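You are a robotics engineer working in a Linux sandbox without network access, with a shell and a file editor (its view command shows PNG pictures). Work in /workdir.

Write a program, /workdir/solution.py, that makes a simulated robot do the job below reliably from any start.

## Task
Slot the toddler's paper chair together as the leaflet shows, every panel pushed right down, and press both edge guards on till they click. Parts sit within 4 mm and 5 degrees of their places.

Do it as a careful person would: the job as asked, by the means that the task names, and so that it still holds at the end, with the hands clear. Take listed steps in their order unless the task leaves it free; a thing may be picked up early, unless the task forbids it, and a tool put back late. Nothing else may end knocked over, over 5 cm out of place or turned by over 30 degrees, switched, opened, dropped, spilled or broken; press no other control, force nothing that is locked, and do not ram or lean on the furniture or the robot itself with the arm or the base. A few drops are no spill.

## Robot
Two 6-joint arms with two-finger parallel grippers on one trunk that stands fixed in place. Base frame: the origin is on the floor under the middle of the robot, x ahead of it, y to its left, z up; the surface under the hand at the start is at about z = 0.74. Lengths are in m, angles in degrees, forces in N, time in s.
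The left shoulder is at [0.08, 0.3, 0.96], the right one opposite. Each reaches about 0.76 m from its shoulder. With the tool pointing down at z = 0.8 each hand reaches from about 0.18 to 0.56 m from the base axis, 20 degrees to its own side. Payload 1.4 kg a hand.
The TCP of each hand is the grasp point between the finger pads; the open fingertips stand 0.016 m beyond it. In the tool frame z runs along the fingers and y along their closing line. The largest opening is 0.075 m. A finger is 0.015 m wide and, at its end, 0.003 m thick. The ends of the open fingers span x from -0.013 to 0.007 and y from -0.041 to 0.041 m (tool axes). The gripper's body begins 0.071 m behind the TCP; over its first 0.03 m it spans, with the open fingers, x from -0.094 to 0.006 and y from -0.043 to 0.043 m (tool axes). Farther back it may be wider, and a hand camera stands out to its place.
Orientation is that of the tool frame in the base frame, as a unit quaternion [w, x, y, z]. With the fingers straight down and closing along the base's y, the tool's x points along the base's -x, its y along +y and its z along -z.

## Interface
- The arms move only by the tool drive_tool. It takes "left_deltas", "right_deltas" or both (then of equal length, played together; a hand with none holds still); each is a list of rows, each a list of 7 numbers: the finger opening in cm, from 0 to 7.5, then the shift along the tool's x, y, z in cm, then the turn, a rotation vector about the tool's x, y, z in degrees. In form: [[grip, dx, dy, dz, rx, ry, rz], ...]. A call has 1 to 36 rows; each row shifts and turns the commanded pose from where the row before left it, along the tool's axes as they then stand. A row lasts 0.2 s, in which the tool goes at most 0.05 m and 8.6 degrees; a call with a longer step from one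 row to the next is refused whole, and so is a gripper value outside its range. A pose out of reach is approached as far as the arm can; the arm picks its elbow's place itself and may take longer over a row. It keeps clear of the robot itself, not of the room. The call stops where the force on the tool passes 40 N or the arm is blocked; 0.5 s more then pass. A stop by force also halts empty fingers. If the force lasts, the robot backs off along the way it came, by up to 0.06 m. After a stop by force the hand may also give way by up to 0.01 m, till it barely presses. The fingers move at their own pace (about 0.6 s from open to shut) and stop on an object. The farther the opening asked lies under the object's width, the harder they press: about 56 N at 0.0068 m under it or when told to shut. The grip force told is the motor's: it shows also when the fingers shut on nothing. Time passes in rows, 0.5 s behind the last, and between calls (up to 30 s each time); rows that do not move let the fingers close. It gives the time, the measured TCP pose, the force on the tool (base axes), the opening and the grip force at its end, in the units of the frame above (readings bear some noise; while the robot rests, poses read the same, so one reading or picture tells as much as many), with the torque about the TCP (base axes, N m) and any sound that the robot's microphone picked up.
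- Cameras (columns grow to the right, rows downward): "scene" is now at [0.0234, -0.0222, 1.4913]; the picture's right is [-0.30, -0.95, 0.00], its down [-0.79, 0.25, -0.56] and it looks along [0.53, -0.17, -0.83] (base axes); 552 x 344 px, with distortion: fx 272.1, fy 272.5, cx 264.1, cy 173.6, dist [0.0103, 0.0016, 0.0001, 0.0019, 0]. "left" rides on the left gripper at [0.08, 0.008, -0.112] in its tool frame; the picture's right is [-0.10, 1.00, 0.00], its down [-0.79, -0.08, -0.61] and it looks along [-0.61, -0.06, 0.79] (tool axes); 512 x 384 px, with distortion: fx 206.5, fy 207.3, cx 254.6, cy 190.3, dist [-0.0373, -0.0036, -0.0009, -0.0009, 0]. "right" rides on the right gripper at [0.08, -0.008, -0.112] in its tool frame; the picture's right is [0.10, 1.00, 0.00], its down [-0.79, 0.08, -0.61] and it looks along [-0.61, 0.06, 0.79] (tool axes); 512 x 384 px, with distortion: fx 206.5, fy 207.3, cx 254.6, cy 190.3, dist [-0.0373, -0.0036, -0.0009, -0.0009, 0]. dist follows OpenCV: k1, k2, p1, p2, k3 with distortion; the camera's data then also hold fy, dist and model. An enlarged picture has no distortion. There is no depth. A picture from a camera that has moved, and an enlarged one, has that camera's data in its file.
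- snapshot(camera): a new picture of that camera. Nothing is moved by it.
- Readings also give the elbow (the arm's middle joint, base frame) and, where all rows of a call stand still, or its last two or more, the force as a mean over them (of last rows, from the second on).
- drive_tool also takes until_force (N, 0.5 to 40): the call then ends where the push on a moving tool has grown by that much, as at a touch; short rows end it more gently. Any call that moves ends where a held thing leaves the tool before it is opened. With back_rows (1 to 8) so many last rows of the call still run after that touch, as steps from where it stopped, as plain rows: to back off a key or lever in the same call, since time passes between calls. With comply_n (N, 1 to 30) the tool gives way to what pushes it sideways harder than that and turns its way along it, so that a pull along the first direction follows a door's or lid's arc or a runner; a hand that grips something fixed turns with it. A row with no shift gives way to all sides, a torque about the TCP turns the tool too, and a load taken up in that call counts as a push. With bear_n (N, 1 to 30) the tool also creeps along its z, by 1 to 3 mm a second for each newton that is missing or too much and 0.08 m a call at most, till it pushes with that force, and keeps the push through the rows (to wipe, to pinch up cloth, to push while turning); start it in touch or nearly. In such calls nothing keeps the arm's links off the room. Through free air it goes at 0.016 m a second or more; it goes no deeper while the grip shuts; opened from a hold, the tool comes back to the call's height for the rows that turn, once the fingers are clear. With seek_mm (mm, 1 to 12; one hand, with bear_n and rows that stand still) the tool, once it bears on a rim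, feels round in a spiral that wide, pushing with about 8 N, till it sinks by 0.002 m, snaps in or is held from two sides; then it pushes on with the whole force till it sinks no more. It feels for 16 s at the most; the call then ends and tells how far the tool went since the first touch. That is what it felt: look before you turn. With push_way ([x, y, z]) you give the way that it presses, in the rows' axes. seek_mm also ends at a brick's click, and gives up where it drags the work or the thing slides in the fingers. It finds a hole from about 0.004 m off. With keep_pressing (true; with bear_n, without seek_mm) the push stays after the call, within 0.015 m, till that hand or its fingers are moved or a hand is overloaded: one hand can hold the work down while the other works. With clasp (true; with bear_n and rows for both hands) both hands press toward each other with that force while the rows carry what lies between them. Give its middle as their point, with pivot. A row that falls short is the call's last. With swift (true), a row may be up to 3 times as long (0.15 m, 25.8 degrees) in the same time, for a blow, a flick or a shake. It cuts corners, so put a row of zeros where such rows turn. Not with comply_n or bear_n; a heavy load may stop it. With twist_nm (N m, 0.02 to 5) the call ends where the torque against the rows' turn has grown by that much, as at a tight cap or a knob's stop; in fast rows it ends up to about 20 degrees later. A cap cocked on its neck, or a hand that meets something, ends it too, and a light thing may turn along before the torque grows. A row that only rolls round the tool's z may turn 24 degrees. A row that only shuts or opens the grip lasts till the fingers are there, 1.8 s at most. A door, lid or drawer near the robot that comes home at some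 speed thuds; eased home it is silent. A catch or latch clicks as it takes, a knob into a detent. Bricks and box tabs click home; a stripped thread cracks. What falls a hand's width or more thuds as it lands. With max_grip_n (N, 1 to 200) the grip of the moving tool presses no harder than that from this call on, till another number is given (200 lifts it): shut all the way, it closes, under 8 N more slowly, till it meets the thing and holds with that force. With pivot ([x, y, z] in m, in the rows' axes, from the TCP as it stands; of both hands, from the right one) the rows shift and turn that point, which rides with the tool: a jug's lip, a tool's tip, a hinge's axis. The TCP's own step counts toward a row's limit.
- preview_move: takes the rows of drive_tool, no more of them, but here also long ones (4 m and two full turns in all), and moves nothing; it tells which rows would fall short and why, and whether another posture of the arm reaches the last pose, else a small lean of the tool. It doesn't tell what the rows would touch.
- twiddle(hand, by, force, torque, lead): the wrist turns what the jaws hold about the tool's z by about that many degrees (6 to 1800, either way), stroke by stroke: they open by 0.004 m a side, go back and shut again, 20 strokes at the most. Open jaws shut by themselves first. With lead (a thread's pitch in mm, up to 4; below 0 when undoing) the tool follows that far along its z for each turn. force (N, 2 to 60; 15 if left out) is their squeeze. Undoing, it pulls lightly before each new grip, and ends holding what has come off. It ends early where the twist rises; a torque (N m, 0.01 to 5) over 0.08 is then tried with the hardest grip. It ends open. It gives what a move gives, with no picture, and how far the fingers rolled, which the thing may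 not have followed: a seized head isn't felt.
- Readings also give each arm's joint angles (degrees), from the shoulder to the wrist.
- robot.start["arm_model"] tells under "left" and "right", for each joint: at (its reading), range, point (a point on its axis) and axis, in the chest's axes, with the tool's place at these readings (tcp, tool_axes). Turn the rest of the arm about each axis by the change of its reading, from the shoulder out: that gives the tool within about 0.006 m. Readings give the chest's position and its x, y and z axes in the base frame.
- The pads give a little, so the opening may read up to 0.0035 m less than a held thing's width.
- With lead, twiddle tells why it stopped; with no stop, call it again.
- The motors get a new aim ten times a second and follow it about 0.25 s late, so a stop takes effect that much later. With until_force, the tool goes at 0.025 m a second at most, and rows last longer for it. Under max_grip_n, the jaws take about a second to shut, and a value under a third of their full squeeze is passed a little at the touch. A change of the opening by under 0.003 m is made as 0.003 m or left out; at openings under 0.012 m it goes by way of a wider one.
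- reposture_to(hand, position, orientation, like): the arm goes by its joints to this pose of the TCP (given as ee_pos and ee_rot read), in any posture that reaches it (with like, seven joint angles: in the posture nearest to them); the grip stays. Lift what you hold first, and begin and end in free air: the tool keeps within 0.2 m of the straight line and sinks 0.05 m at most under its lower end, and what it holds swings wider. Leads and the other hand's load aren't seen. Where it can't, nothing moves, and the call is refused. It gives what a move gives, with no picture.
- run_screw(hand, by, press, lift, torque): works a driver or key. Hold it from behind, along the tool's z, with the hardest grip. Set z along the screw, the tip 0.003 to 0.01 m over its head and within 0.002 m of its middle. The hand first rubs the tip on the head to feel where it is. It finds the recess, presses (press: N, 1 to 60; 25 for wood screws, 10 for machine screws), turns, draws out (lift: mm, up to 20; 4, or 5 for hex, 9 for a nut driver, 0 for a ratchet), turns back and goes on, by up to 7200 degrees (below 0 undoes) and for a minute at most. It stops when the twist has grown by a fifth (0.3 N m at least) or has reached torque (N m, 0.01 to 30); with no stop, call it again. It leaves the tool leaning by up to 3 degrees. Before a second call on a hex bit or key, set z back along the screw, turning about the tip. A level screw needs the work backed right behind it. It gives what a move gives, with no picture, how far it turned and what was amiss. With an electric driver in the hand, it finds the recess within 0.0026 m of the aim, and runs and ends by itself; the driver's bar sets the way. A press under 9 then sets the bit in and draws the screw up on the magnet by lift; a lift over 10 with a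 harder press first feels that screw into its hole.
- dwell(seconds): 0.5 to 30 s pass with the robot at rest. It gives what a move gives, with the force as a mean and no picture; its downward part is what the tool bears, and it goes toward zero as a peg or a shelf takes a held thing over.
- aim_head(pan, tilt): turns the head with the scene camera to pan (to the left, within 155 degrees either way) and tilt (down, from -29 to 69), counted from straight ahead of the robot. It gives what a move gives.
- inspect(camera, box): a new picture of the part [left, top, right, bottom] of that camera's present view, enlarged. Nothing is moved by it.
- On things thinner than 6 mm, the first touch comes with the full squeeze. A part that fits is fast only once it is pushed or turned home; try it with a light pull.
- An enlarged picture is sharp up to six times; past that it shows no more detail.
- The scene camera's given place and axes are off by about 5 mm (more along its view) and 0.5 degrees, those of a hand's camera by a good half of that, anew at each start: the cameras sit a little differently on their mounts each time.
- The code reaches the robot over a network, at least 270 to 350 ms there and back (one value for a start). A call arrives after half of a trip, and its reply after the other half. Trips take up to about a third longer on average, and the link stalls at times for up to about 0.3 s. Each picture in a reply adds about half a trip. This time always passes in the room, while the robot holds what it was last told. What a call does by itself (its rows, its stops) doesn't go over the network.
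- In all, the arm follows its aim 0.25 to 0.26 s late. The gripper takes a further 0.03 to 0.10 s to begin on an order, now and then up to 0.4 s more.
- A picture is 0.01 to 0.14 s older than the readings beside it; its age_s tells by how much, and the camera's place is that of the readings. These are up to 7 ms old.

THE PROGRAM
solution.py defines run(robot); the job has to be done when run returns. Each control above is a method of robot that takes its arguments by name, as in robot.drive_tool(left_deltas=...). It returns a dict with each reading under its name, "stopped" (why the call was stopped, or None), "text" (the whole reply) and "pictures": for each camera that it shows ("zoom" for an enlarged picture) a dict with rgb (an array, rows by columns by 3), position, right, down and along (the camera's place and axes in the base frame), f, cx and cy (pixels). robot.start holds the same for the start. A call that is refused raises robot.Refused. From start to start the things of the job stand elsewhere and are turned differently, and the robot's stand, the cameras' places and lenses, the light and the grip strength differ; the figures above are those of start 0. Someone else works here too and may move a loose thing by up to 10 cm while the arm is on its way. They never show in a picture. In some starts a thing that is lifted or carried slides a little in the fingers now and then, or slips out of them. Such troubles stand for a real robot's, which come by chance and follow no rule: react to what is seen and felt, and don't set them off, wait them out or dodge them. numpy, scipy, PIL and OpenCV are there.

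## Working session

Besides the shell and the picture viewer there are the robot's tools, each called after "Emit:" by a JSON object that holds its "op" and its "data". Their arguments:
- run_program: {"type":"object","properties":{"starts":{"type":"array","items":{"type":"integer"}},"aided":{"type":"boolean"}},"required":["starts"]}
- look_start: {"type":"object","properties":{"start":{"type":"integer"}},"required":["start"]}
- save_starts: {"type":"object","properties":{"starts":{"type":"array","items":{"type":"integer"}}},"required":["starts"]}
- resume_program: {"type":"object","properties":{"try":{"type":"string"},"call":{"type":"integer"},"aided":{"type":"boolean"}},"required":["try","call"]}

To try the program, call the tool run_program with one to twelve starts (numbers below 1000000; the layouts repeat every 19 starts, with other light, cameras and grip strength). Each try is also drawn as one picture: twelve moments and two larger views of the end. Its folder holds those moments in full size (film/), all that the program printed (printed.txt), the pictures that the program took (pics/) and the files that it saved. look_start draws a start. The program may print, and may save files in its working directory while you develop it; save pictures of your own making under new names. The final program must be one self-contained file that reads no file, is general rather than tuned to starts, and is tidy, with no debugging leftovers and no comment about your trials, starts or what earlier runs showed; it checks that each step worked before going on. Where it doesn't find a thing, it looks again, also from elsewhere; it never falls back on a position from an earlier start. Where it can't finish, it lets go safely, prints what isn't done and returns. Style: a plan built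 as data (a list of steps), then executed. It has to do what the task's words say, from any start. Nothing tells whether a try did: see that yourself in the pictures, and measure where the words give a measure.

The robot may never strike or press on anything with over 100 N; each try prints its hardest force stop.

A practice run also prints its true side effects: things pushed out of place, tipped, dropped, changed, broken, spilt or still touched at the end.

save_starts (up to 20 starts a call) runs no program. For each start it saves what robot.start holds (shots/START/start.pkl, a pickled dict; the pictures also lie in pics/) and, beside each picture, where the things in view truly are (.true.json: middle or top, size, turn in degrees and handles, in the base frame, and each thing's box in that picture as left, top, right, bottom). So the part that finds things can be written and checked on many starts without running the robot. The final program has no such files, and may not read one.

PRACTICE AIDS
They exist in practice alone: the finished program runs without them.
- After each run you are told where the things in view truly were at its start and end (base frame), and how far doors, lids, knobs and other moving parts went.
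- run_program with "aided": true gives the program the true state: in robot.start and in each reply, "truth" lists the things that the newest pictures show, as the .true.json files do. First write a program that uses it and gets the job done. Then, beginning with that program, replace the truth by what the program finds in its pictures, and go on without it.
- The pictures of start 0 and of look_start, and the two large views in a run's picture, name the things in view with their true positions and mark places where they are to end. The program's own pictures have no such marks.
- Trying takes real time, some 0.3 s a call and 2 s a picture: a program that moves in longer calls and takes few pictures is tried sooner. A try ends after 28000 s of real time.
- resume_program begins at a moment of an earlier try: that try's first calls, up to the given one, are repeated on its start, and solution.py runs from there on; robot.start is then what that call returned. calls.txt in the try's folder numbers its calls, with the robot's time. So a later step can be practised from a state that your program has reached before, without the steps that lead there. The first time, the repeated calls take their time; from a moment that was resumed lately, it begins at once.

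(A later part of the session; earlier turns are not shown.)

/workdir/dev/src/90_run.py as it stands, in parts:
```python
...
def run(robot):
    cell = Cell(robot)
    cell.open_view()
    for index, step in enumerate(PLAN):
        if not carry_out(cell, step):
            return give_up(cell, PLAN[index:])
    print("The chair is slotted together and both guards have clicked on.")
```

```bash
cd /workdir
cd runs; awk '/#### 6/,0' 016_start54/notes.txt | cut -c1-190 | head -60; echo; cat 016_start62/notes.txt | cut -c1-190 | head -20
```

```text
   #### 6 channel
obs 194 r hand -0.8 -3.1 -5.0 1.8 -1.3 -1.4 | hold  | all 0.90/411 0.93/549 part 0.00/0 0.00/0 | fr -1.1 0.2 
   grip 12 -75 30 10
obs 197 r hand 2.2 0.3 -3.5 -0.1 -0.4 0.0 | hold  | all 0.84/622 0.79/657 part 0.89/118 0.94/31 | fr 0.9 -0.2 
obs 201 r hand 0.7 0.3 -0.5 -0.1 -0.0 -0.1 | hold  | all 0.86/448 0.78/624 part 0.84/112 0.88/25 | fr 0.0 0.0 0
channel: the fingers did not close on the channel
   grip 12 -60 40 9
obs 218 r hand -0.6 -0.2 -0.7 0.1 -0.1 0.2 | hold  | all 0.88/479 0.79/607 part 0.83/78 0.88/26 | fr -0.3 -0.1
obs 222 r hand 0.4 0.4 0.4 -0.1 0.0 -0.1 | hold  | all 0.93/352 0.82/630 part 1.00/64 0.92/24 | fr 0.1 0.0 0
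obs 228 r hand -0.2 -0.7 -0.4 0.0 0.1 0.0 | hold 0.3 -3.0 -1.5 0.3 -0.3 -0.5 | all 0.81/476 0.78/540 part 0.94/66 1.00/19 | fr -0.1 0.1 
obs 231 r hand -2.2 1.1 2.6 0.7 0.5 -0.1 | hold -0.6 0.5 0.7 -0.2 -0.1 0.0 | all 0.76/713 0.79/653 part 0.96/68 0.76/127 | fr 0.4 -0.1 
obs 235 r hand -0.1 0.6 0.3 -0.1 0.1 -0.2 | hold -0.3 0.4 0.2 -0.1 0.0 0.1 | all 0.72/551 0.76/660 part 0.94/68 0.86/128 | fr 0.1 -0.1 
   lowered 53 [ 0.8 -0.2 55.3  0.  -0.1  0.2]
   lowered 33 [ 0.2 -1.1 34.8 -0.2 -0.2 -0.4]
   lowered 28 [-0.4 -0.5 26.6  0.   0.  -0.1]
   lowered 15 [-0.1  0.7 17.9 -0.  -0.1  0.1]
obs 245 r hand 0.5 -0.8 0.1 0.1 0.0 0.0 | hold  | all 0.75/610 0.78/713 part 0.00/0 0.00/0 | fr -0.4 -0.3
   seated 0.95 [ 0.1  0.  -0.  -0.2  0.1 -0. ]
== checkpoint 6 call 245 clock 383.1 13:37:13
   #### 7 channel
   grip 12 0 30 0
obs 248 r hand 1.2 -1.4 0.9 -0.2 0.0 0.1 | hold  | all 0.95/220 0.85/493 part 1.00/51 0.90/135 | fr 0.1 0.3 -
obs 252 r hand -0.0 -0.7 0.6 0.0 -0.0 0.1 | hold  | all 0.97/208 0.83/431 part 1.00/54 0.90/120 | fr 0.0 -0.0 
channel: the fingers did not close on the channel
   grip 12 0 30 0
obs 271 r hand 1.0 0.6 -0.4 -0.1 -0.0 -0.0 | hold  | all 0.84/259 0.78/459 part 0.60/52 0.68/94 | fr -0.2 0.2 
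obs 274 r hand 0.4 0.2 -0.1 -0.1 -0.0 -0.0 | hold  | all 0.88/225 0.78/432 part 0.61/54 0.71/87 | fr 0.0 0.0 -
channel: the fingers did not close on the channel
   grip 12 0 30 0
obs 293 r hand -0.1 -0.2 -0.1 0.1 -0.0 0.1 | hold  | all 0.88/228 0.79/455 part 0.58/52 0.72/93 | fr -0.3 0.2 
obs 296 r hand 0.4 0.6 0.3 -0.1 0.0 -0.1 | hold  | all 0.86/222 0.78/431 part 0.54/54 0.65/88 | fr 0.2 0.0 0
channel: the fingers did not close on the channel
   grip 12 0 30 0
obs 312 r hand -0.2 -0.1 -0.2 0.1 -0.0 0.1 | hold  | all 0.89/228 0.79/448 part 0.60/52 0.70/94 | fr -0.2 0.2 
obs 316 r hand 0.1 -0.1 0.2 -0.0 0.0 -0.0 | hold  | all 0.89/219 0.79/429 part 0.59/54 0.74/87 | fr 0.1 0.0 0
channel: the fingers did not close on the channel
Not done: channel, channel, channel, green slat, yellow slat, red slat, guard, guard, whole chair
TRUE in place 6 worst 1.8 ; off: ['hannel [  75 -268   33] -8 90', ' guard [ 22 330  15] -19 90', ' guard [-27 294  15] 0 90']

   #### 0 frame
   frame 8.5 [-45.  15.   0.   0.  -0.   4.]
obs 12 l hand 1.8 -7.8 1.6 0.4 -1.4 0.0 | hold  | all 0.78/586 0.86/831 part 0.00/0 0.00/0 | fr 0.2 0.2 0
obs 15 l hand 0.2 0.8 -1.7 0.4 -0.4 0.3 | hold  | all 0.73/966 0.83/1398 part 0.75/365 0.81/550 | fr 0.2 -0.1 
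obs 18 l hand -0.7 0.6 0.2 0.0 -0.0 -0.1 | hold  | all 0.74/868 0.84/1321 part 0.75/309 0.82/534 | fr -0.2 0.0 
frame: a channel is not found
frame: a channel is not found
frame: a channel is not found
frame: a channel is not found
Not done: frame, rear bar, front bar, right rib, middle rib, left rib, channel, channel, channel, channel, green slat, yellow slat, red slat, guard, guard, whole chair
TRUE in place 0 worst 0.0 ; off: [' guard [-65 364  15] 19 90']
```

```bash
cd /workdir/runs; awk '/#### 10/,0' 016_start66/notes.txt | cut -c1-190 | head -64; cat /tmp/mock_all.txt | grep -v 'frame' | cut -c1-100 | awk '/===/{printf "\n%s",$2} /watch/{printf " w%s:%s",substr($2,1,1),$(NF-1)} /move/{printf " m"} !/===|watch|move/{printf " [%s]",$0}'
```

```text
   #### 10 green slat
   edge grip 12.0 [0. 0. 0.] [ 0.    0.94 -0.34]
obs 363 l hand 0.8 -4.6 -1.3 0.2 -0.6 -0.6 | hold  | all 0.85/422 0.93/604 part 0.83/52 0.92/112 | fr -0.5 -0.4
obs 367 l hand -0.7 -1.4 0.4 0.2 -0.1 0.1 | hold  | all 0.81/377 0.93/551 part 0.83/48 0.89/85 | fr 0.4 -0.0 
obs 377 l hand 1.0 -0.6 -0.2 0.0 -0.0 -0.0 | hold -1.7 1.4 -0.2 -0.2 -0.1 -0.1 | all 0.85/343 0.90/343 part 0.82/49 0.88/83 | fr -0.1 0.1 
obs 380 l hand 5.5 1.2 2.1 0.2 0.5 0.5 | hold -0.0 0.0 -0.7 -0.3 -0.1 -0.3 | all 0.85/401 0.87/134 part 0.84/49 0.81/64 | fr 0.2 0.9 -
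obs 383 r hand 2.6 -8.8 -3.4 -0.1 0.2 0.8 | hold  | all 0.77/434 0.85/139 part 0.93/84 0.84/57 | fr 0.0 -0.3 
obs 387 r hand 1.0 -0.6 -0.1 0.2 0.1 0.1 | hold  | all 0.76/386 0.81/124 part 0.96/83 0.79/43 | fr 0.0 0.0 -
   watch left [-10. 182.  86.] [ 17.   8.  95.  43.  38. -78.] 0.2 20
obs 396 l hand 0.2 1.9 3.3 -0.1 -1.0 0.0 | hold  | all 0.77/1227 0.84/707 part 0.10/30 0.34/53 | fr 0.0 -0.2 
   measured 0.83 ['0.81/16', '0.94/16', '0.80/51']
obs 404 l hand 0.2 0.0 -0.0 -0.0 -0.0 -0.0 | hold  | all 0.77/1177 0.86/670 part 0.47/53 0.74/50 | fr 0.1 -0.1 
   measured 0.75 ['0.65/17', '0.79/29', '0.76/50']
   lowered 50 [ 0.   0.6 50.1 -0.2 -0.2 -0.2]
   lowered 30 [ 1.  -0.1 29.4 -0.2  0.1  0.2]
   lowered 14 [-1.3  1.1 16.   0.1  0.2  0.1]
   loose [-1.   1.4 15.8  0.2  0.2  0.1]
obs 418 l hand 0.2 0.4 0.4 0.1 0.0 -0.1 | hold  | all 0.72/1093 0.73/551 part 0.31/131 0.10/91 | fr 0.8 -0.1 
   measured 0.82 ['0.82/65', '0.73/94', '0.91/95']
   seated 0.82 [-7.4  0.7 16.5 -0.3 -0.3 -0.1]
obs 422 r hand 7.8 1.7 -1.2 -0.3 0.5 -0.2 | hold  | all 0.72/549 0.88/816 part 0.00/0 0.00/0 | fr -0.1 0.1 
obs 427 r hand 1.2 -0.9 -0.0 -0.0 -0.0 0.1 | hold  | all 0.72/517 0.88/805 part 0.00/0 0.00/0 | fr -0.0 0.1 
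   watch left [-10. 182.  86.] [ 17.   8.  95.  45.  39. -78.] 0.2 20
obs 440 l hand 0.8 0.5 -0.5 -0.1 0.0 -0.1 | hold  | all 0.74/1212 0.77/857 part 0.33/139 0.08/110 | fr 0.0 -0.2 
   measured 0.84 ['0.83/64', '0.78/96', '0.90/115']
   seated 0.84 [-7.4 -0.  16.6 -0.2 -0.3 -0.1]
obs 444 r hand -0.3 -0.2 0.5 0.0 -0.1 0.0 | hold  | all 0.73/534 0.89/813 part 0.00/0 0.00/0 | fr 0.0 0.2 -
obs 448 r hand 0.3 -0.9 0.1 0.0 0.0 0.1 | hold  | all 0.71/515 0.88/808 part 0.00/0 0.00/0 | fr -0.0 0.0 
   watch left [-10. 182.  86.] [ 17.   8.  95.  45.  39. -78.] 0.2 20
obs 462 l hand 0.4 -0.0 0.1 0.0 -0.0 -0.0 | hold  | all 0.77/1238 0.77/854 part 0.57/159 0.06/110 | fr 0.2 -0.2 
   measured 0.85 ['0.86/64', '0.78/96', '0.89/113']
   seated 0.85 [-7.4 -1.1 16.5 -0.1 -0.3 -0.1]
obs 466 r hand -0.1 0.4 0.3 -0.0 -0.1 -0.0 | hold  | all 0.73/542 0.89/806 part 0.00/0 0.00/0 | fr 0.0 0.2 0
obs 470 r hand 0.5 -0.3 0.2 -0.0 0.1 0.0 | hold  | all 0.72/520 0.90/801 part 0.00/0 0.00/0 | fr -0.0 0.0 
   watch left [-10. 182.  86.] [ 17.   8.  95.  45.  39. -78.] 0.2 20
obs 480 l hand -0.1 0.3 0.0 -0.0 0.0 -0.0 | hold  | all 0.76/1249 0.76/857 part 0.50/155 0.05/110 | fr -0.0 -0.2
   measured 0.84 ['0.83/64', '0.80/98', '0.90/115']
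   seated 0.84 [-7.3 -0.9 16.5 -0.3 -0.3 -0.1]
obs 484 r hand -0.3 -0.6 0.0 0.0 -0.0 0.1 | hold  | all 0.71/539 0.89/811 part 0.00/0 0.00/0 | fr -0.0 0.2 
obs 491 r hand 0.8 1.0 -0.2 -0.1 0.0 -0.1 | hold  | all 0.72/525 0.89/803 part 0.00/0 0.00/0 | fr -0.0 -0.0
green slat: the green slat does not go right down
   watch left [-10. 182.  86.] [ 17.   8.  95.  45.  39. -78.] 0.2 20
obs 507 l hand 0.3 0.1 -0.1 0.0 0.0 -0.0 | hold  | all 0.77/1214 0.76/858 part 0.53/142 0.05/110 | fr 0.0 -0.2 
   measured 0.84 ['0.76/58', '0.80/90', '0.90/115']
   seated 0.84 [-7.4 -1.  16.7 -0.4 -0.3 -0.1]
obs 511 r hand 0.2 0.6 0.1 0.0 0.0 -0.0 | hold  | all 0.72/539 0.89/799 part 0.00/0 0.00/0 | fr -0.0 0.2 
obs 515 r hand 0.0 -0.4 0.2 0.0 0.0 0.0 | hold  | all 0.71/519 0.89/797 part 0.00/0 0.00/0 | fr -0.1 0.0 
   watch left [-10. 182.  86.] [ 17.   8.  95.  45.  39. -79.] 0.2 20
obs 527 l hand 0.0 -0.3 -0.2 0.0 -0.1 -0.0 | hold  | all 0.78/1246 0.76/857 part 0.57/159 0.08/110 | fr 0.0 -0.2 
   measured 0.83 ['0.83/63', '0.77/95', '0.88/115']
   seated 0.83 [-7.3 -1.1 16.5 -0.1 -0.3 -0.1]
obs 531 r hand -0.4 -0.0 0.2 -0.0 -0.0 0.0 | hold  | all 0.69/541 0.89/785 part 0.00/0 0.00/0 | fr -0.0 0.1 
obs 538 r hand 0.9 1.3 -0.8 -0.1 0.0 -0.2 | hold  | all 0.69/525 0.89/809 part 0.00/0 0.00/0 | fr -0.0 0.0 
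   watch left [-10. 182.  86.] [ 17.   8.  95.  45.  39. -79.] 0.2 20
obs 551 l hand -0.1 0.2 -0.3 -0.0 -0.0 -0.0 | hold  | all 0.78/1221 0.76/860 part 0.62/138 0.05/110 | fr -0.0 -0.2
   measured 0.8 ['0.74/50', '0.73/82', '0.88/114']
   seated 0.8 [-6.7 -0.7 16.2  0.  -0.4 -0.1]
obs 555 r hand -0.7 -1.7 0.8 0.2 -0.0 0.1 | hold  | all 0.72/541 0.88/811 part 0.00/0 0.00/0 | fr -0.1 0.2 
obs 560 r hand 0.1 -0.3 -0.2 -0.0 -0.0 0.1 | hold  | all 0.71/516 0.89/812 part 0.00/0 0.00/0 | fr -0.0 0.0 
   watch left [-10. 182.  86.] [ 17.   8.  95.  45.  39. -79.] 0.3 20
obs 574 l hand -0.5 -0.1 0.6 0.1 -0.0 0.0 | hold  | all 0.78/1194 0.76/859 part 0.55/137 0.08/110 | fr 0.0 -0.2 
   measured 0.81 ['0.71/49', '0.73/81', '0.90/114']
   seated 0.81 [-6.6 -0.8 16.5 -0.2 -0.3 -0.1]
obs 578 r hand -0.1 0.8 -0.3 -0.0 -0.0 -0.0 | hold  | all 0.70/538 0.89/799 part 0.00/0 0.00/0 | fr -0.1 0.1 

0 wl:0.2 wl:0.2 wl:1.0 [guard: no way is found to bring a guard to its post] [guard: no way is found to bring a guard to its post] [guard: no way is found to bring a guard to its post] [guard: no way is found to bring a guard to its post] [Not done: guard, guard, whole chair]
1 wl:-0.2 wl:0.6 wl:0.5 m m wl:7.0 m m wr:7.4 [done]
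2 wl:0.4 wl:0.7 wl:0.9 m m wl:6.7 m m wr:3.8 [done]
3 wl:0.4 wl:0.9 wl:1.0 m m wr:6.1 m m wr:3.7 [done]
4 wl:0.7 wl:0.9 wl:1.1 m m wl:6.8 m m wr:5.1 [done]
5 wl:0.8 wl:0.7 wl:1.4 m m wl:6.7 m m wr:4.1 [done]
6 wl:0.9 wl:0.6 wl:1.3 m m wl:6.7 m m wr:4.1 [done]
8 wl:0.5 wl:0.8 wl:1.0 m m wl:6.2 m m wr:4.1 [done]
9 wl:0.4 wl:0.6 wl:0.5 m m wl:7.0 m m wr:4.9 [done]
10 wl:0.7 wl:0.7 wl:0.7 m m wl:6.7 [guard: no way is found to bring a guard to its post] [guard: no way is found to bring a guard to its post] [guard: no way is found to bring a guard to its post] [guard: no way is found to bring a guard to its post] [Not done: guard, whole chair]
11 wl:0.2 wl:0.5 wl:1.0 m m wl:6.7 m m wr:7.1 [done]
12 wl:0.5 wl:0.8 wl:1.2 m m wl:4.1 m m wr:6.1 [done]
13 wl:0.8 wl:0.6 wl:1.4 m m wl:6.7 m wr:4.1 [done]
14 wl:0.3 wl:0.6 wl:1.3 m m wl:4.0 m m wr:4.1 [done]
15 wl:0.1 wl:0.3 wl:0.8 m m wl:6.7 m m wr:7.8 [done]
17 wl:0.3 wl:0.5 wl:0.5 [guard: no way is found to bring a guard to its post] [guard: no way is found to bring a guard to its post] [guard: no way is found to bring a guard to its post] [guard: no way is found to bring a guard to its post] [Not done: guard, guard, whole chair]
18 wl:0.8 wl:0.5 wl:1.4 m m wl:3.9 m wr:4.1 [done]
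```

```bash
cd /workdir; ls; ls dev; wc -l dev/src/*.py
```

```text
dev
pics
runs
shots
solution.py
start0
a.py
build.py
calib.py
devwrap.py
dv.py
e2.py
e3.py
e4.py
e5.py
ed.py
geo.py
lib0.py
mock.py
mont.py
reach.py
rect.py
sim.py
src
src_014
t1.py
t10.py
t11.py
t12.py
t13.py
t14.py
t15.py
t16.py
t17.py
t18.py
t19.py
t2.py
t20.py
t21.py
t3.py
t4.py
t5.py
t6.py
t7.py
t8.py
t9.py
x1.py
x2.py
x3.py
x4.py
x5.py
x6.py
    72 dev/src/10_base.py
   128 dev/src/20_shapes.py
   333 dev/src/30_vision.py
   150 dev/src/40_arm.py
   292 dev/src/50_hand.py
   252 dev/src/60_cell.py
   308 dev/src/70_panels.py
   143 dev/src/75_slats.py
   263 dev/src/80_guards.py
    89 dev/src/85_frame.py
    95 dev/src/90_run.py
  2125 total
```

```bash
cd /workdir/dev; cat src/10_base.py src/20_shapes.py
```

```text
"""Slots the toddler's paper chair together and presses its two edge guards on.

Every part is found by fitting its outline to pictures of the head and hand cameras.
The same fit tells where a hand and what it holds truly are, and steers them.
"""
import collections
import contextlib
import itertools

import cv2
import numpy as np
from scipy.spatial.transform import Rotation

cv2.setNumThreads(1)

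MM = 0.001
DEG = np.pi / 180
X, Y, Z = np.eye(3)


# ---------------------------------------------------------------- poses

def pose(turn=None, at=None):
    """A 4 x 4 pose from a rotation (matrix or vector) and a position."""
    T = np.eye(4)
    if turn is not None:
        turn = np.asarray(turn, float)
        T[:3, :3] = turn if turn.ndim == 2 else cv2.Rodrigues(turn)[0]
    if at is not None:
        T[:3, 3] = at
    return T


def shift(at):
    return pose(None, at)


def inverse(T):
    return pose(T[:3, :3].T, -T[:3, :3].T @ T[:3, 3])


def apply(T, points):
    return np.asarray(points) @ T[:3, :3].T + T[:3, 3]


def turn_of(T):
    return Rotation.from_matrix(T[:3, :3]).as_rotvec()


def twist(A, B):
    """Shift and turn that lead from pose A to pose B, in the axes of A."""
    D = inverse(A) @ B
    return np.r_[D[:3, 3], turn_of(D)]


def moved(T, step):
    return T @ pose(step[3:], step[:3])


def heading(T):
    return np.arctan2(T[1, 0], T[0, 0])


def unit(v):
    return v / np.maximum(np.linalg.norm(v, axis=-1, keepdims=True), 1e-12)


def spread(shift_mm, turn_deg):
    """Standard deviations of a pose, each given once or per axis."""
    return np.r_[np.broadcast_to(shift_mm, 3) * MM, np.broadcast_to(turn_deg, 3) * DEG]


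# ---------------------------------------------------------------- shapes (given in mm)

class Shape:
    """Solid boxes, and short pieces of the edges that a camera may see."""

    def __init__(self, boxes, edges=(), piece=9.0, skin=4.0):
        self.skin = skin * MM  # how deep within the boxes an edge may lie
        self.boxes = np.array(boxes, float).reshape(-1, 3, 2).transpose(0, 2, 1) * MM
        self.hull = np.array([self.boxes[:, 0].min(0), self.boxes[:, 1].max(0)])
        self.corners = np.array(list(itertools.product(*self.hull.T)))
        random, sizes = np.random.default_rng(0), self.boxes[:, 1] - self.boxes[:, 0]
        which = random.choice(len(sizes), 48, p=sizes.prod(1) / sizes.prod(1).sum())
        self.inside = self.boxes[which, 0] + sizes[which] * random.uniform(0.1, 0.9, (48, 3))
        lines = [np.linspace(a, b, int((b - a) / 0.018) + 2) for a, b in self.hull.T + [2 * MM, -2 * MM]]
        self.balls = np.array([(*p, 2 * MM) for p in itertools.product(*lines)
                               if any(v in (line[0], line[-1]) for v, line in zip(p, lines))])
        pieces = []
        for a, b, face1, face2 in edges:
            count = max(1, round(np.linalg.norm(b - a) / piece))
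            pieces += [(a + (b - a) * (k + 0.5) / count, 0.42 * (b - a) / count, face1, face2) for k in range(count)]
        pieces = np.array(pieces, float).reshape(-1, 4, 3)
        self.middle, self.half, self.faces = pieces[:, 0] * MM, pieces[:, 1] * MM, pieces[:, 2:]


def slotted(x0, x1, z, slots=()):
    """The corners of a level rim; each slot is (middle, width, height of its end)."""
    rim = [(x0, z)]
    for x, width, end in slots:
        rim += [(x - width / 2, z), (x - width / 2, end), (x + width / 2, end), (x + width / 2, z)]
    return rim + [(x1, z)]


def board(top, bottom, middle=0.0, axes=(X, Y, Z), thick=6.0, chamfer=3.0, rims=None):
    """Boxes and edges of a board cut along two rims; rims limits its edges to a range of heights."""
    along, across, up = axes
    boxes, edges, outline = [], [], []
    cuts = sorted({x for x, _ in top + bottom})
    for a, b in zip(cuts, cuts[1:]):
        low, high = ([z for x, z in rim if x <= a][-1] for rim in (bottom, top))
        ends = [along * a + across * (middle - thick / 2) + up * low, along * b + across * (middle + thick / 2) + up * high]
        boxes.append(np.sort(ends, axis=0).T)
    corners = np.array(top + bottom[::-1], float)
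    for before, corner, after in zip(np.roll(corners, 1, 0), corners, np.roll(corners, -1, 0)):
        into, out = unit(corner - before), unit(after - corner)
        convex = into[0] * out[1] < into[1] * out[0]
        outline += [corner - chamfer * into, corner + chamfer * out] if convex and chamfer else [corner]
    points = np.array(outline) @ [along, up] + across * middle
    ways = unit(np.roll(outline, -1, 0) - outline)
    normals = np.c_[-ways[:, 1], ways[:, 0]] @ [along, up]
    side = across * thick / 2
    for k, (a, b) in enumerate(zip(points, np.roll(points, -1, 0))):
        if rims and max(a @ up, b @ up) > rims:
            continue
        edges.append((a - side, a + side, normals[k - 1], normals[k]))
        if np.linalg.norm(b - a) > 4.5:
            edges += [(a + s * side, b + s * side, normals[k], s * across) for s in (-1, 1)]
    return boxes, edges


def block(x, y, z):
    return board(slotted(*x, z[1]), slotted(*x, z[0]), sum(y) / 2, thick=y[1] - y[0], chamfer=0)


def joined(*pieces, **options):
    return Shape([b for boxes, _ in pieces for b in boxes], [e for _, edges in pieces for e in edges], **options)


SEAT = 154.0
SIDE_Y = 120.0
BAR_X = (-108.5, 41.5)
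RIB_Y = (-60.0, 0.0, 60.0)
CHANNEL_X = (-108.5, -58.5, -8.5, 41.5)
SLAT_X = (83.5, 105.5, 127.5)
SLAT_FOOT = (186.0, 240.0, 294.0)
POST_TOP = 344.0
PLATE = 9.0


def frame_shape():
    notch = SEAT - 25
    top = slotted(-148.5, 69.5, SEAT, [(-129.5, 8, notch), (BAR_X[0], 8, SEAT - 45), (-83.5, 16, notch),
                                       (-33.5, 16, notch), (16.5, 16, notch), (BAR_X[1], 8, SEAT - 45),
                                       (62.5, 8, notch)])
    for x0, x1, z, x, foot in zip((69.5, 92.5, 114.5), (92.5, 114.5, 148.5), (214, 268, POST_TOP), SLAT_X, SLAT_FOOT):
        top += slotted(x0, x1, z, [(x, 8, foot)])
    sides = [board(top, slotted(-148.5, 148.5, 0), y) for y in (-SIDE_Y, SIDE_Y)]
    back = board(slotted(-117, 117, BACK_TOP), slotted(-117, 117, 0), BACK_X, (Y, X, Z), chamfer=0)
    return joined(*sides, back)


def channel_shape():
    foot = slotted(-146, 146, -26.5, [(x, 8, -4.5) for x in range(-120, 121, 60)])
    legs = [board(slotted(-146, 146, 26.5), foot, y, rims=20) for y in (-21, 21)]
    top = block((-146, 146), (-24, 24), (20.5, 26.5))
    upper = [e for e in top[1] if min(e[0][2], e[1][2]) > 26]
    ends = [(np.array([x, y, -23.5]), np.array([x, y, 26.5]), np.sign(x) * X, np.sign(abs(y) - 21) * np.sign(y) * Y)
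            for x in (-146, 146) for y in (-24, -18, 18, 24)]
    return joined(*legs, (top[0], upper + ends))


def guard_shape():
    profile = board(slotted(-6.3, 6.3, 8.3), slotted(-6.3, 6.3, -8.3, [(0, 7.2, 4.3)]), 0, (Y, X, Z), 35.6, 0)
    return joined(profile, piece=4.0, skin=0.1)


BACK_X, BACK_TOP = 143.5, 260.0
FRAME = frame_shape()
BAR = joined(board(slotted(-146, 146, 45, [(x, 8, 10) for x in RIB_Y]),
                   slotted(-146, 146, -45, [(x, 8, 0) for x in (-SIDE_Y, SIDE_Y)])))
RIB = joined(board(slotted(-108, 108, 35, [(-96, 8, 10), (-50, 16, 10), (0, 16, 10), (50, 16, 10), (96, 8, 10)]),
                   slotted(-108, 108, -35, [(x, 8, 0) for x in (-75, 75)])))
SLAT = joined(board(slotted(-146, 146, 26), slotted(-146, 146, -26, [(x, 8, -10) for x in (-SIDE_Y, SIDE_Y)])))
CHANNEL = channel_shape()
GUARD = guard_shape()
STAND = joined(block((-155, 155), (-140, 140), (0, PLATE)),
               *(block((x - 8, x + 8), (-135, 135), (PLATE, 25)) for x in (-12, 84)))


class Body:
    """A thing at a pose; on is the body that it is slotted into, or the hand that holds it."""

    def __init__(self, name, shape, T, colour="brown", on=None):
        self.name, self.shape, self.T, self.colour, self.on = name, shape, T, colour, on

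    def corners(self):
        return apply(self.T, self.shape.corners)
```

```bash
cd /workdir/dev; cat src/30_vision.py
```

```text
# ---------------------------------------------------------------- fitting outlines to pictures

DIRECTIONS = 12
COLOURS = {  # log red / green, log green / blue, and how far each may be off
    "brown": (0.17, 0.28, 0.11, 0.14), "red": (0.58, 0.62, 0.22, 0.3), "yellow": (0.2, 1.0, 0.18, 0.35),
    "green": (-0.5, 0.37, 0.2, 0.2), "grey": (0.0, -0.03, 0.07, 0.1), "table": (-0.12, 0.07, 0.08, 0.1)}


def camera_pose(picture):
    axes = np.array([picture["right"], picture["down"], picture["along"]]).T
    return pose(Rotation.from_matrix(axes).as_matrix(), picture["position"])


class View:
    """An undistorted picture, its camera's pose and the bodies that may hide something in it."""

    def __init__(self, picture, T, covers=()):
        self.T, self.covers = T, list(covers)
        self.f, self.centre = picture["f"], np.array([picture["cx"], picture["cy"]])
        self.rgb = picture["rgb"]
        if "dist" in picture:
            lens = np.array([[self.f, 0, picture["cx"]], [0, picture["fy"], picture["cy"]], [0, 0, 1]])
            even = lens.copy()
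            even[1, 1] = self.f
            self.rgb = cv2.undistort(self.rgb, lens, np.array(picture["dist"]), None, even)
        self.size = np.array(self.rgb.shape[1::-1])
        self.tones = cv2.GaussianBlur(np.log(self.rgb.astype(np.float32) + 12), (0, 0), 0.8)
        self.maps = {}

    def project(self, points):
        local = (points - self.T[:3, 3]) @ self.T[:3, :3]
        return self.f * local[..., :2] / np.maximum(local[..., 2:], 0.01) + self.centre

    def rays(self, pixels):
        return np.c_[(np.reshape(pixels, (-1, 2)) - self.centre) / self.f, np.ones(np.size(pixels) // 2)] @ self.T[:3, :3].T

    def on_level(self, pixels, z):
        rays = self.rays(pixels)
        return self.T[:3, 3] + rays * (z - self.T[2, 3]) / rays[:, 2:]

    def box_round(self, points, most):
        """The part of the picture that shows these points, enlarged at most so many times."""
        pixels = self.project(points)
        half = self.size / 2 * np.clip(((np.ptp(pixels, axis=0) + 12) / self.size).max(), 1 / most, 1)
        middle = ((pixels.max(0) + pixels.min(0)) / 2).clip(half, self.size - half)
        return np.r_[middle - half, middle + half].astype(int).tolist()

    def holds(self, pixels, margin=3):
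        return ((pixels > margin) & (pixels < self.size - 1 - margin)).all(-1)

    def colour_map(self, colour):
        if colour not in self.maps:
            warm, pale, warm_off, pale_off = COLOURS[colour]
            r, g, b = cv2.split(self.tones)
            self.maps[colour] = np.exp(-0.5 * (((r - g - warm) / warm_off) ** 2 + ((g - b - pale) / pale_off) ** 2) ** 2)
        return self.maps[colour]

    def at(self, layer, points):
        pixels = np.clip(self.project(points) + 0.5, 0, self.size - 1).astype(int)
        return layer[pixels[..., 1], pixels[..., 0]]

    def colour_at(self, colour, points):
        return self.at(self.colour_map(colour), points)

    def edge_maps(self, blur):
        """For each direction, how strongly the picture shows an edge that runs that way."""
        if 0 not in self.maps:
            gx, gy = (cv2.Sobel(self.tones, cv2.CV_32F, *d, scale=1 / 8) for d in ((1, 0), (0, 1)))
            layers = []
            for angle in np.arange(DIRECTIONS) * np.pi / DIRECTIONS:
                c, s = np.cos(angle), np.sin(angle)
                line = cv2.warpAffine(np.outer(np.arange(9) == 4, np.ones(9)).astype(np.float32),
                                      cv2.getRotationMatrix2D((4, 4), -angle / DEG, 1), (9, 9))
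                step = cv2.filter2D(cv2.addWeighted(gy, c, gx, -s, 0), -1, line / line.sum())
                step = np.sqrt(cv2.transform(step * step, np.ones((1, 3))))
                layers.append(step * step / (step * step + 0.04 ** 2))
            layers = np.array(layers)
            self.maps[0] = layers - 0.7 * layers.mean(0)
        if blur not in self.maps:
            self.maps[blur] = np.array([np.pad(cv2.GaussianBlur(m, (0, 0), blur)[1:-1, 1:-1], 1) for m in self.maps[0]])
        return self.maps[blur]

    def profiles(self, pixels, halves, reach):
        """Edge strength across each piece of edge, in half pixels from -reach to reach."""
        normals = unit(halves) @ [[0, 1], [-1, 0]]
        steps = np.arange(-reach - 1.5, reach + 1.6, 0.5)
        grid = (pixels[:, None, None] + normals[:, None, None] * steps[:, None, None]
                + halves[:, None, None] * np.linspace(-1, 1, 7)[:, None])
        grid = grid.reshape(len(pixels), -1, 2).astype(np.float32)
        strips = cv2.remap(self.tones, grid, None, cv2.INTER_LINEAR, borderMode=cv2.BORDER_REPLICATE)
        strips = strips.reshape(len(pixels), len(steps), 7, 3)
        tone = np.concatenate([strips.mean(2), 1.5 * strips[..., 0].std(2)[..., None]], axis=2)
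        return normals, np.linalg.norm(tone[:, 4:] - tone[:, :-4], axis=2) / 2


class Freedom:
    """Bodies and cameras that may have moved together, about a pivot pose, by about sigma."""

    def __init__(self, members, pivot, sigma):
        self.members, self.pivot, self.sigma = list(members), pose(turn_of(pivot), pivot[:3, 3]), sigma
        self.gone, self.home = np.zeros(6), self.pivot

    def move_to(self, pivot):
        self.move(twist(self.pivot, pivot))
        self.gone = twist(self.home, self.pivot)

    def move(self, step):
        motion = moved(self.pivot, step) @ inverse(self.pivot)
        for member in self.members:
            member.T = motion @ member.T
        self.pivot = moved(self.pivot, step)
        self.gone += step

    def sign(self, body, view):
        return (body in self.members) - (view in self.members)


def hidden(points, eye, bodies):
    """Which points have a box of one of the bodies between them and the eye."""
    result = np.zeros(len(points), bool)

    def crosses(start, ray, length, boxes):
        near, far = np.full((len(start), len(boxes)), body.shape.skin), length[:, None]
        for k in range(3):
            a, b = ((boxes[:, end, k] - start[:, k, None]) / ray[:, k, None] for end in (0, 1))
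            near, far = np.maximum(near, np.minimum(a, b)), np.minimum(far, np.maximum(a, b))
        return (near < far).any(1)

    for body in dict.fromkeys(bodies):
        local = inverse(body.T)
        start = apply(local, points)
        ray = apply(local, eye) - start
        length = np.linalg.norm(ray, axis=1)
        ray = ray / length[:, None] + 1e-9
        near = np.flatnonzero(~result & crosses(start, ray, length, body.shape.hull[None]))
        result[near] = crosses(start[near], ray[near], length[near], body.shape.boxes + [[0.2 * MM], [-0.2 * MM]])
    return result


def seen_edges(view, body, bodies, margin=3):
    """Indices of the body's pieces of edge that the view should show."""
    shape, eye = body.shape, view.T[:3, 3]
    points = apply(body.T, shape.middle)
    pixels = view.project(points)
    toward = unit(apply(inverse(body.T), eye) - shape.middle)
    facing = (shape.faces * toward[:, None]).sum(2).max(1) > 0.02
    ahead = (points - eye) @ view.T[:3, 2] > 0.03
    long = np.linalg.norm(view.project(apply(body.T, shape.middle + shape.half)) - pixels, axis=1) > 0.7
    index = np.flatnonzero(facing & ahead & long & view.holds(pixels, margin))
    return index[~hidden(points[index], eye, list(bodies) + view.covers)]


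def edge_score(view, points, angles, blur):
    """Mean edge strength under candidate sets of points (candidates, points, 3)."""
    pixels = np.clip(view.project(points) + 0.5, 0, view.size - 1).astype(int)
    layer = np.round(angles * DIRECTIONS / np.pi).astype(int) % DIRECTIONS
    return view.edge_maps(blur)[layer, pixels[..., 1], pixels[..., 0]].mean(-1)


def search(freedom, views, bodies, others=(), tries=1500):
    """Moves one freedom to where its edges best meet those of the pictures, within about 3 sigma."""
    random = np.random.default_rng(0)
    groups = []
    for view in views:
        parts = [(freedom.sign(b, view), b, seen_edges(view, b, [*bodies, *others]))
                 for b in bodies if freedom.sign(b, view)]
        if sum(len(index) for *_, index in parts) < 12:
            continue
        points = np.vstack([apply(b.T, b.shape.middle[index]) for _, b, index in parts])
        tips = np.vstack([apply(b.T, (b.shape.middle + b.shape.half)[index]) for _, b, index in parts])
        way = view.project(tips) - view.project(points)
        angles = np.arctan2(way[:, 1], way[:, 0]) % np.pi
        alike = np.cos(2 * (angles[:, None] - angles[None, ::4])) > 0.8
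        rarity = 1 / np.sqrt(1 + alike.sum(1))
        pick = random.choice(len(points), min(220, len(points)), replace=False, p=rarity / rarity.sum())
        groups.append((view, parts[0][0], apply(inverse(freedom.pivot), points[pick]), angles[pick]))
    if not groups:
        return

    def score(steps, blur):
        turns = Rotation.from_rotvec(steps[:, 3:]).as_matrix()
        total = -0.004 * (((steps + freedom.gone) / freedom.sigma) ** 2).sum(1)
        for view, sign, points, angles in groups:
            if sign > 0:
                points = points @ turns.transpose(0, 2, 1) + steps[:, None, :3]
            else:
                points = (points - steps[:, None, :3]) @ turns
            total += edge_score(view, apply(freedom.pivot, points), angles, blur) * min(1, len(angles) / 120)
        return total

    steps = random.normal(size=(tries, 6)) * freedom.sigma - freedom.gone
    steps[0] = 0
    for blur, keep, scatter in ((4, 60, 0.4), (4, 40, 0.25), (2, 25, 0.15), (2, 15, 0.08), (1, 8, 0.04)):
        best = steps[np.argsort(-score(steps, blur))[:keep]]
        children = best[random.integers(keep, size=tries // 3)]
        mixed = (best[random.integers(keep, size=len(children))] - best[random.integers(keep, size=len(children))])
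        steps = np.vstack([best, children + random.normal(size=children.shape) * freedom.sigma * scatter * 0.5
                           + mixed * random.random((len(children), 1)) * 0.6])
    freedom.move(steps[score(steps, 1).argmax()])


def refine(freedoms, views, bodies, others=(), reaches=(5, 4, 3, 2, 2, 2)):
    """Least squares on the nearest edges. Returns the freedoms' covariances."""
    sigma = np.concatenate([f.sigma for f in freedoms])
    everything = [*bodies, *others]
    for k, reach in enumerate(reaches):
        if k in (0, 3):
            seen = [(view, body, seen_edges(view, body, everything)) for view in views for body in bodies
                    if any(f.sign(body, view) for f in freedoms)]
        normal = np.diag(sigma ** -2.0)
        right = -np.concatenate([f.gone for f in freedoms]) / sigma ** 2
        for view, body, index in seen:
            if not len(index):
                continue
            points, normals, offsets, weights = edge_offsets(view, body, index, reach)
            local = (points - view.T[:3, 3]) @ view.T[:3, :3]
            slope = np.c_[normals, -(normals * local[:, :2]).sum(1) / local[:, 2]] * view.f / local[:, 2:]
            slope = slope @ view.T[:3, :3].T
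            rows = np.hstack([f.sign(body, view) * np.hstack([slope @ f.pivot[:3, :3], np.cross(
                points - f.pivot[:3, 3], slope) @ f.pivot[:3, :3]]) for f in freedoms])
            weights = weights / (1 + (offsets / (0.35 * reach)) ** 2) / 1.2 ** 2
            normal += rows.T @ (rows * weights[:, None])
            right += rows.T @ (offsets * weights)
        step = np.linalg.solve(normal, right)
        for k, freedom in enumerate(freedoms):
            freedom.move(step[6 * k:6 * k + 6])
    return np.sqrt(np.diag(np.linalg.inv(normal))).reshape(-1, 6)


def edge_offsets(view, body, index, reach):
    """For pieces of edge: where they are, their normals in the picture, how far off the picture's edge is, its weight."""
    points = apply(body.T, body.shape.middle[index])
    pixels = view.project(points)
    halves = view.project(apply(body.T, (body.shape.middle + body.shape.half)[index])) - pixels
    normals, strength = view.profiles(pixels, halves, reach)
    before, here, after = strength[:, :-2], strength[:, 1:-1], strength[:, 2:]
    steps = np.arange(-reach, reach + 0.1, 0.5)
    clear = here ** 2 / (here ** 2 + 0.04 ** 2) * ((here > before) & (here >= after) & (here > 0.015))
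    rows, best = np.arange(len(index)), (clear * np.sqrt(here) * np.exp(-(steps / reach) ** 2)).argmax(1)
    before, here, after = before[rows, best], here[rows, best], after[rows, best]
    offsets = steps[best] + 0.25 * (after - before) / np.maximum(2 * here - before - after, 1e-6) * (clear[rows, best] > 0)
    return points, normals, offsets, clear[rows, best]


def agreement(views, bodies, others):
    """The share of the bodies' visible edges that the pictures show in their place, and their number."""
    hits = []
    for view, body in itertools.product(views, bodies):
        index = seen_edges(view, body, [body, *(b for b in others if b is not body)])
        if len(index):
            _, _, offsets, weights = edge_offsets(view, body, index, 3)
            hits += list((abs(offsets) < 1.1) & (weights > 0.25))
    return (np.mean(hits) if hits else 0.0), len(hits)


def match(freedom, views, bodies, others, widths, enough):
    """Fits one freedom, searching ever more widely till enough of the edges agree. Returns their share.

    A wider search has to do clearly better to be believed.
    """
    best, sigma = None, freedom.sigma
    for width in widths:
        freedom.move_to(freedom.home)
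        freedom.sigma = sigma * width
        if width >= 1:
            search(freedom, views, bodies, others, int(1500 * width))
        refine([freedom], views, bodies, others, (3, 2, 2))
        share, count = agreement(views, bodies, [*bodies, *others])
        if best is None or share > best[0] + 0.05 + 3 / max(count, 1):
            best = share, freedom.pivot, freedom.sigma
        if best[0] >= enough:
            break
    freedom.move_to(best[1])
    freedom.sigma = best[2]
    return best[0]


def slide(views, body, others, most=0.012):
    """Moves a long part along its length to where its ends and notches best meet the pictures. Returns how far."""
    shape, shifts = body.shape, np.arange(-most, most, 0.25 * MM)
    offsets, score = shifts[:, None, None] * body.T[:3, 0], -0.5 * (shifts / most) ** 2
    for view in views:
        index = seen_edges(view, body, others)
        index = index[abs(unit(shape.half[index])[:, 0]) < 0.8]
        if len(index):
            points = apply(body.T, shape.middle[index])
            way = view.project(apply(body.T, (shape.middle + shape.half)[index])) - view.project(points)
            score += len(index) * edge_score(view, points + offsets, np.arctan2(way[:, 1], way[:, 0]), 1)
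    gone = shifts[score.argmax()] * (score.max() > score[abs(shifts) < 1.1 * MM].max() + 1)
    body.T = body.T @ shift(X * gone)
    return gone


def sweep(view, bodies, xs, ys, yaws, others=(), count=4, plain=None):
    """The best distinct poses of the first body, with the rest riding on it, among upright ones on a grid.

    plain gives points on it that should all look equally bright.
    """
    home = [b.T for b in bodies]
    rides = [inverse(home[0]) @ T for T in home]
    places = np.array(list(itertools.product(xs, ys, [home[0][2, 3]])))
    middle = places.mean(0)
    random, scores = np.random.default_rng(0), []
    for yaw in yaws:
        for body, ride in zip(bodies, rides):
            body.T = pose(Z * yaw, middle) @ ride
        seen = [(b, seen_edges(view, b, bodies, margin=-1000)) for b in bodies]
        points = np.vstack([apply(b.T, b.shape.middle[index]) for b, index in seen])
        way = view.project(np.vstack([apply(b.T, (b.shape.middle + b.shape.half)[index]) for b, index in seen]))
        way -= view.project(points)
        pick = random.permutation(len(points))[:160]
        offsets = (places - middle)[:, None]
        colour = np.mean([view.colour_at(b.colour, apply(b.T, b.shape.inside[:max(8, 48 // len(bodies))]) + offsets).mean(1)
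                          for b in bodies], axis=0)
        score, likely = 0.3 * colour, colour > 0.5 * colour.max()
        score[likely] += edge_score(view, points[pick] + offsets[likely], np.arctan2(*way[pick].T[::-1]), 2)
        if plain is not None:
            score[likely] -= view.at(view.tones[..., 1], apply(bodies[0].T, plain) + offsets[likely]).std(1)
        scores.append(score)
    for body, T in zip(bodies, home):
        body.T = T
    found = []
    for k in np.argsort(-np.ravel(scores))[:4000]:
        T = pose(Z * yaws[k // len(places)], places[k % len(places)])
        inside = apply(T, bodies[0].shape.inside)[None]
        distinct = all((abs(twist(T, other)[[0, 1, 5]]) > [0.06, 0.018, 0.15]).any() for other in found)
        if distinct and clearance(inside, np.zeros(inside.shape[1]), others)[0] > 0:
            found.append(T)
            if len(found) == count:
                break
    return found
```

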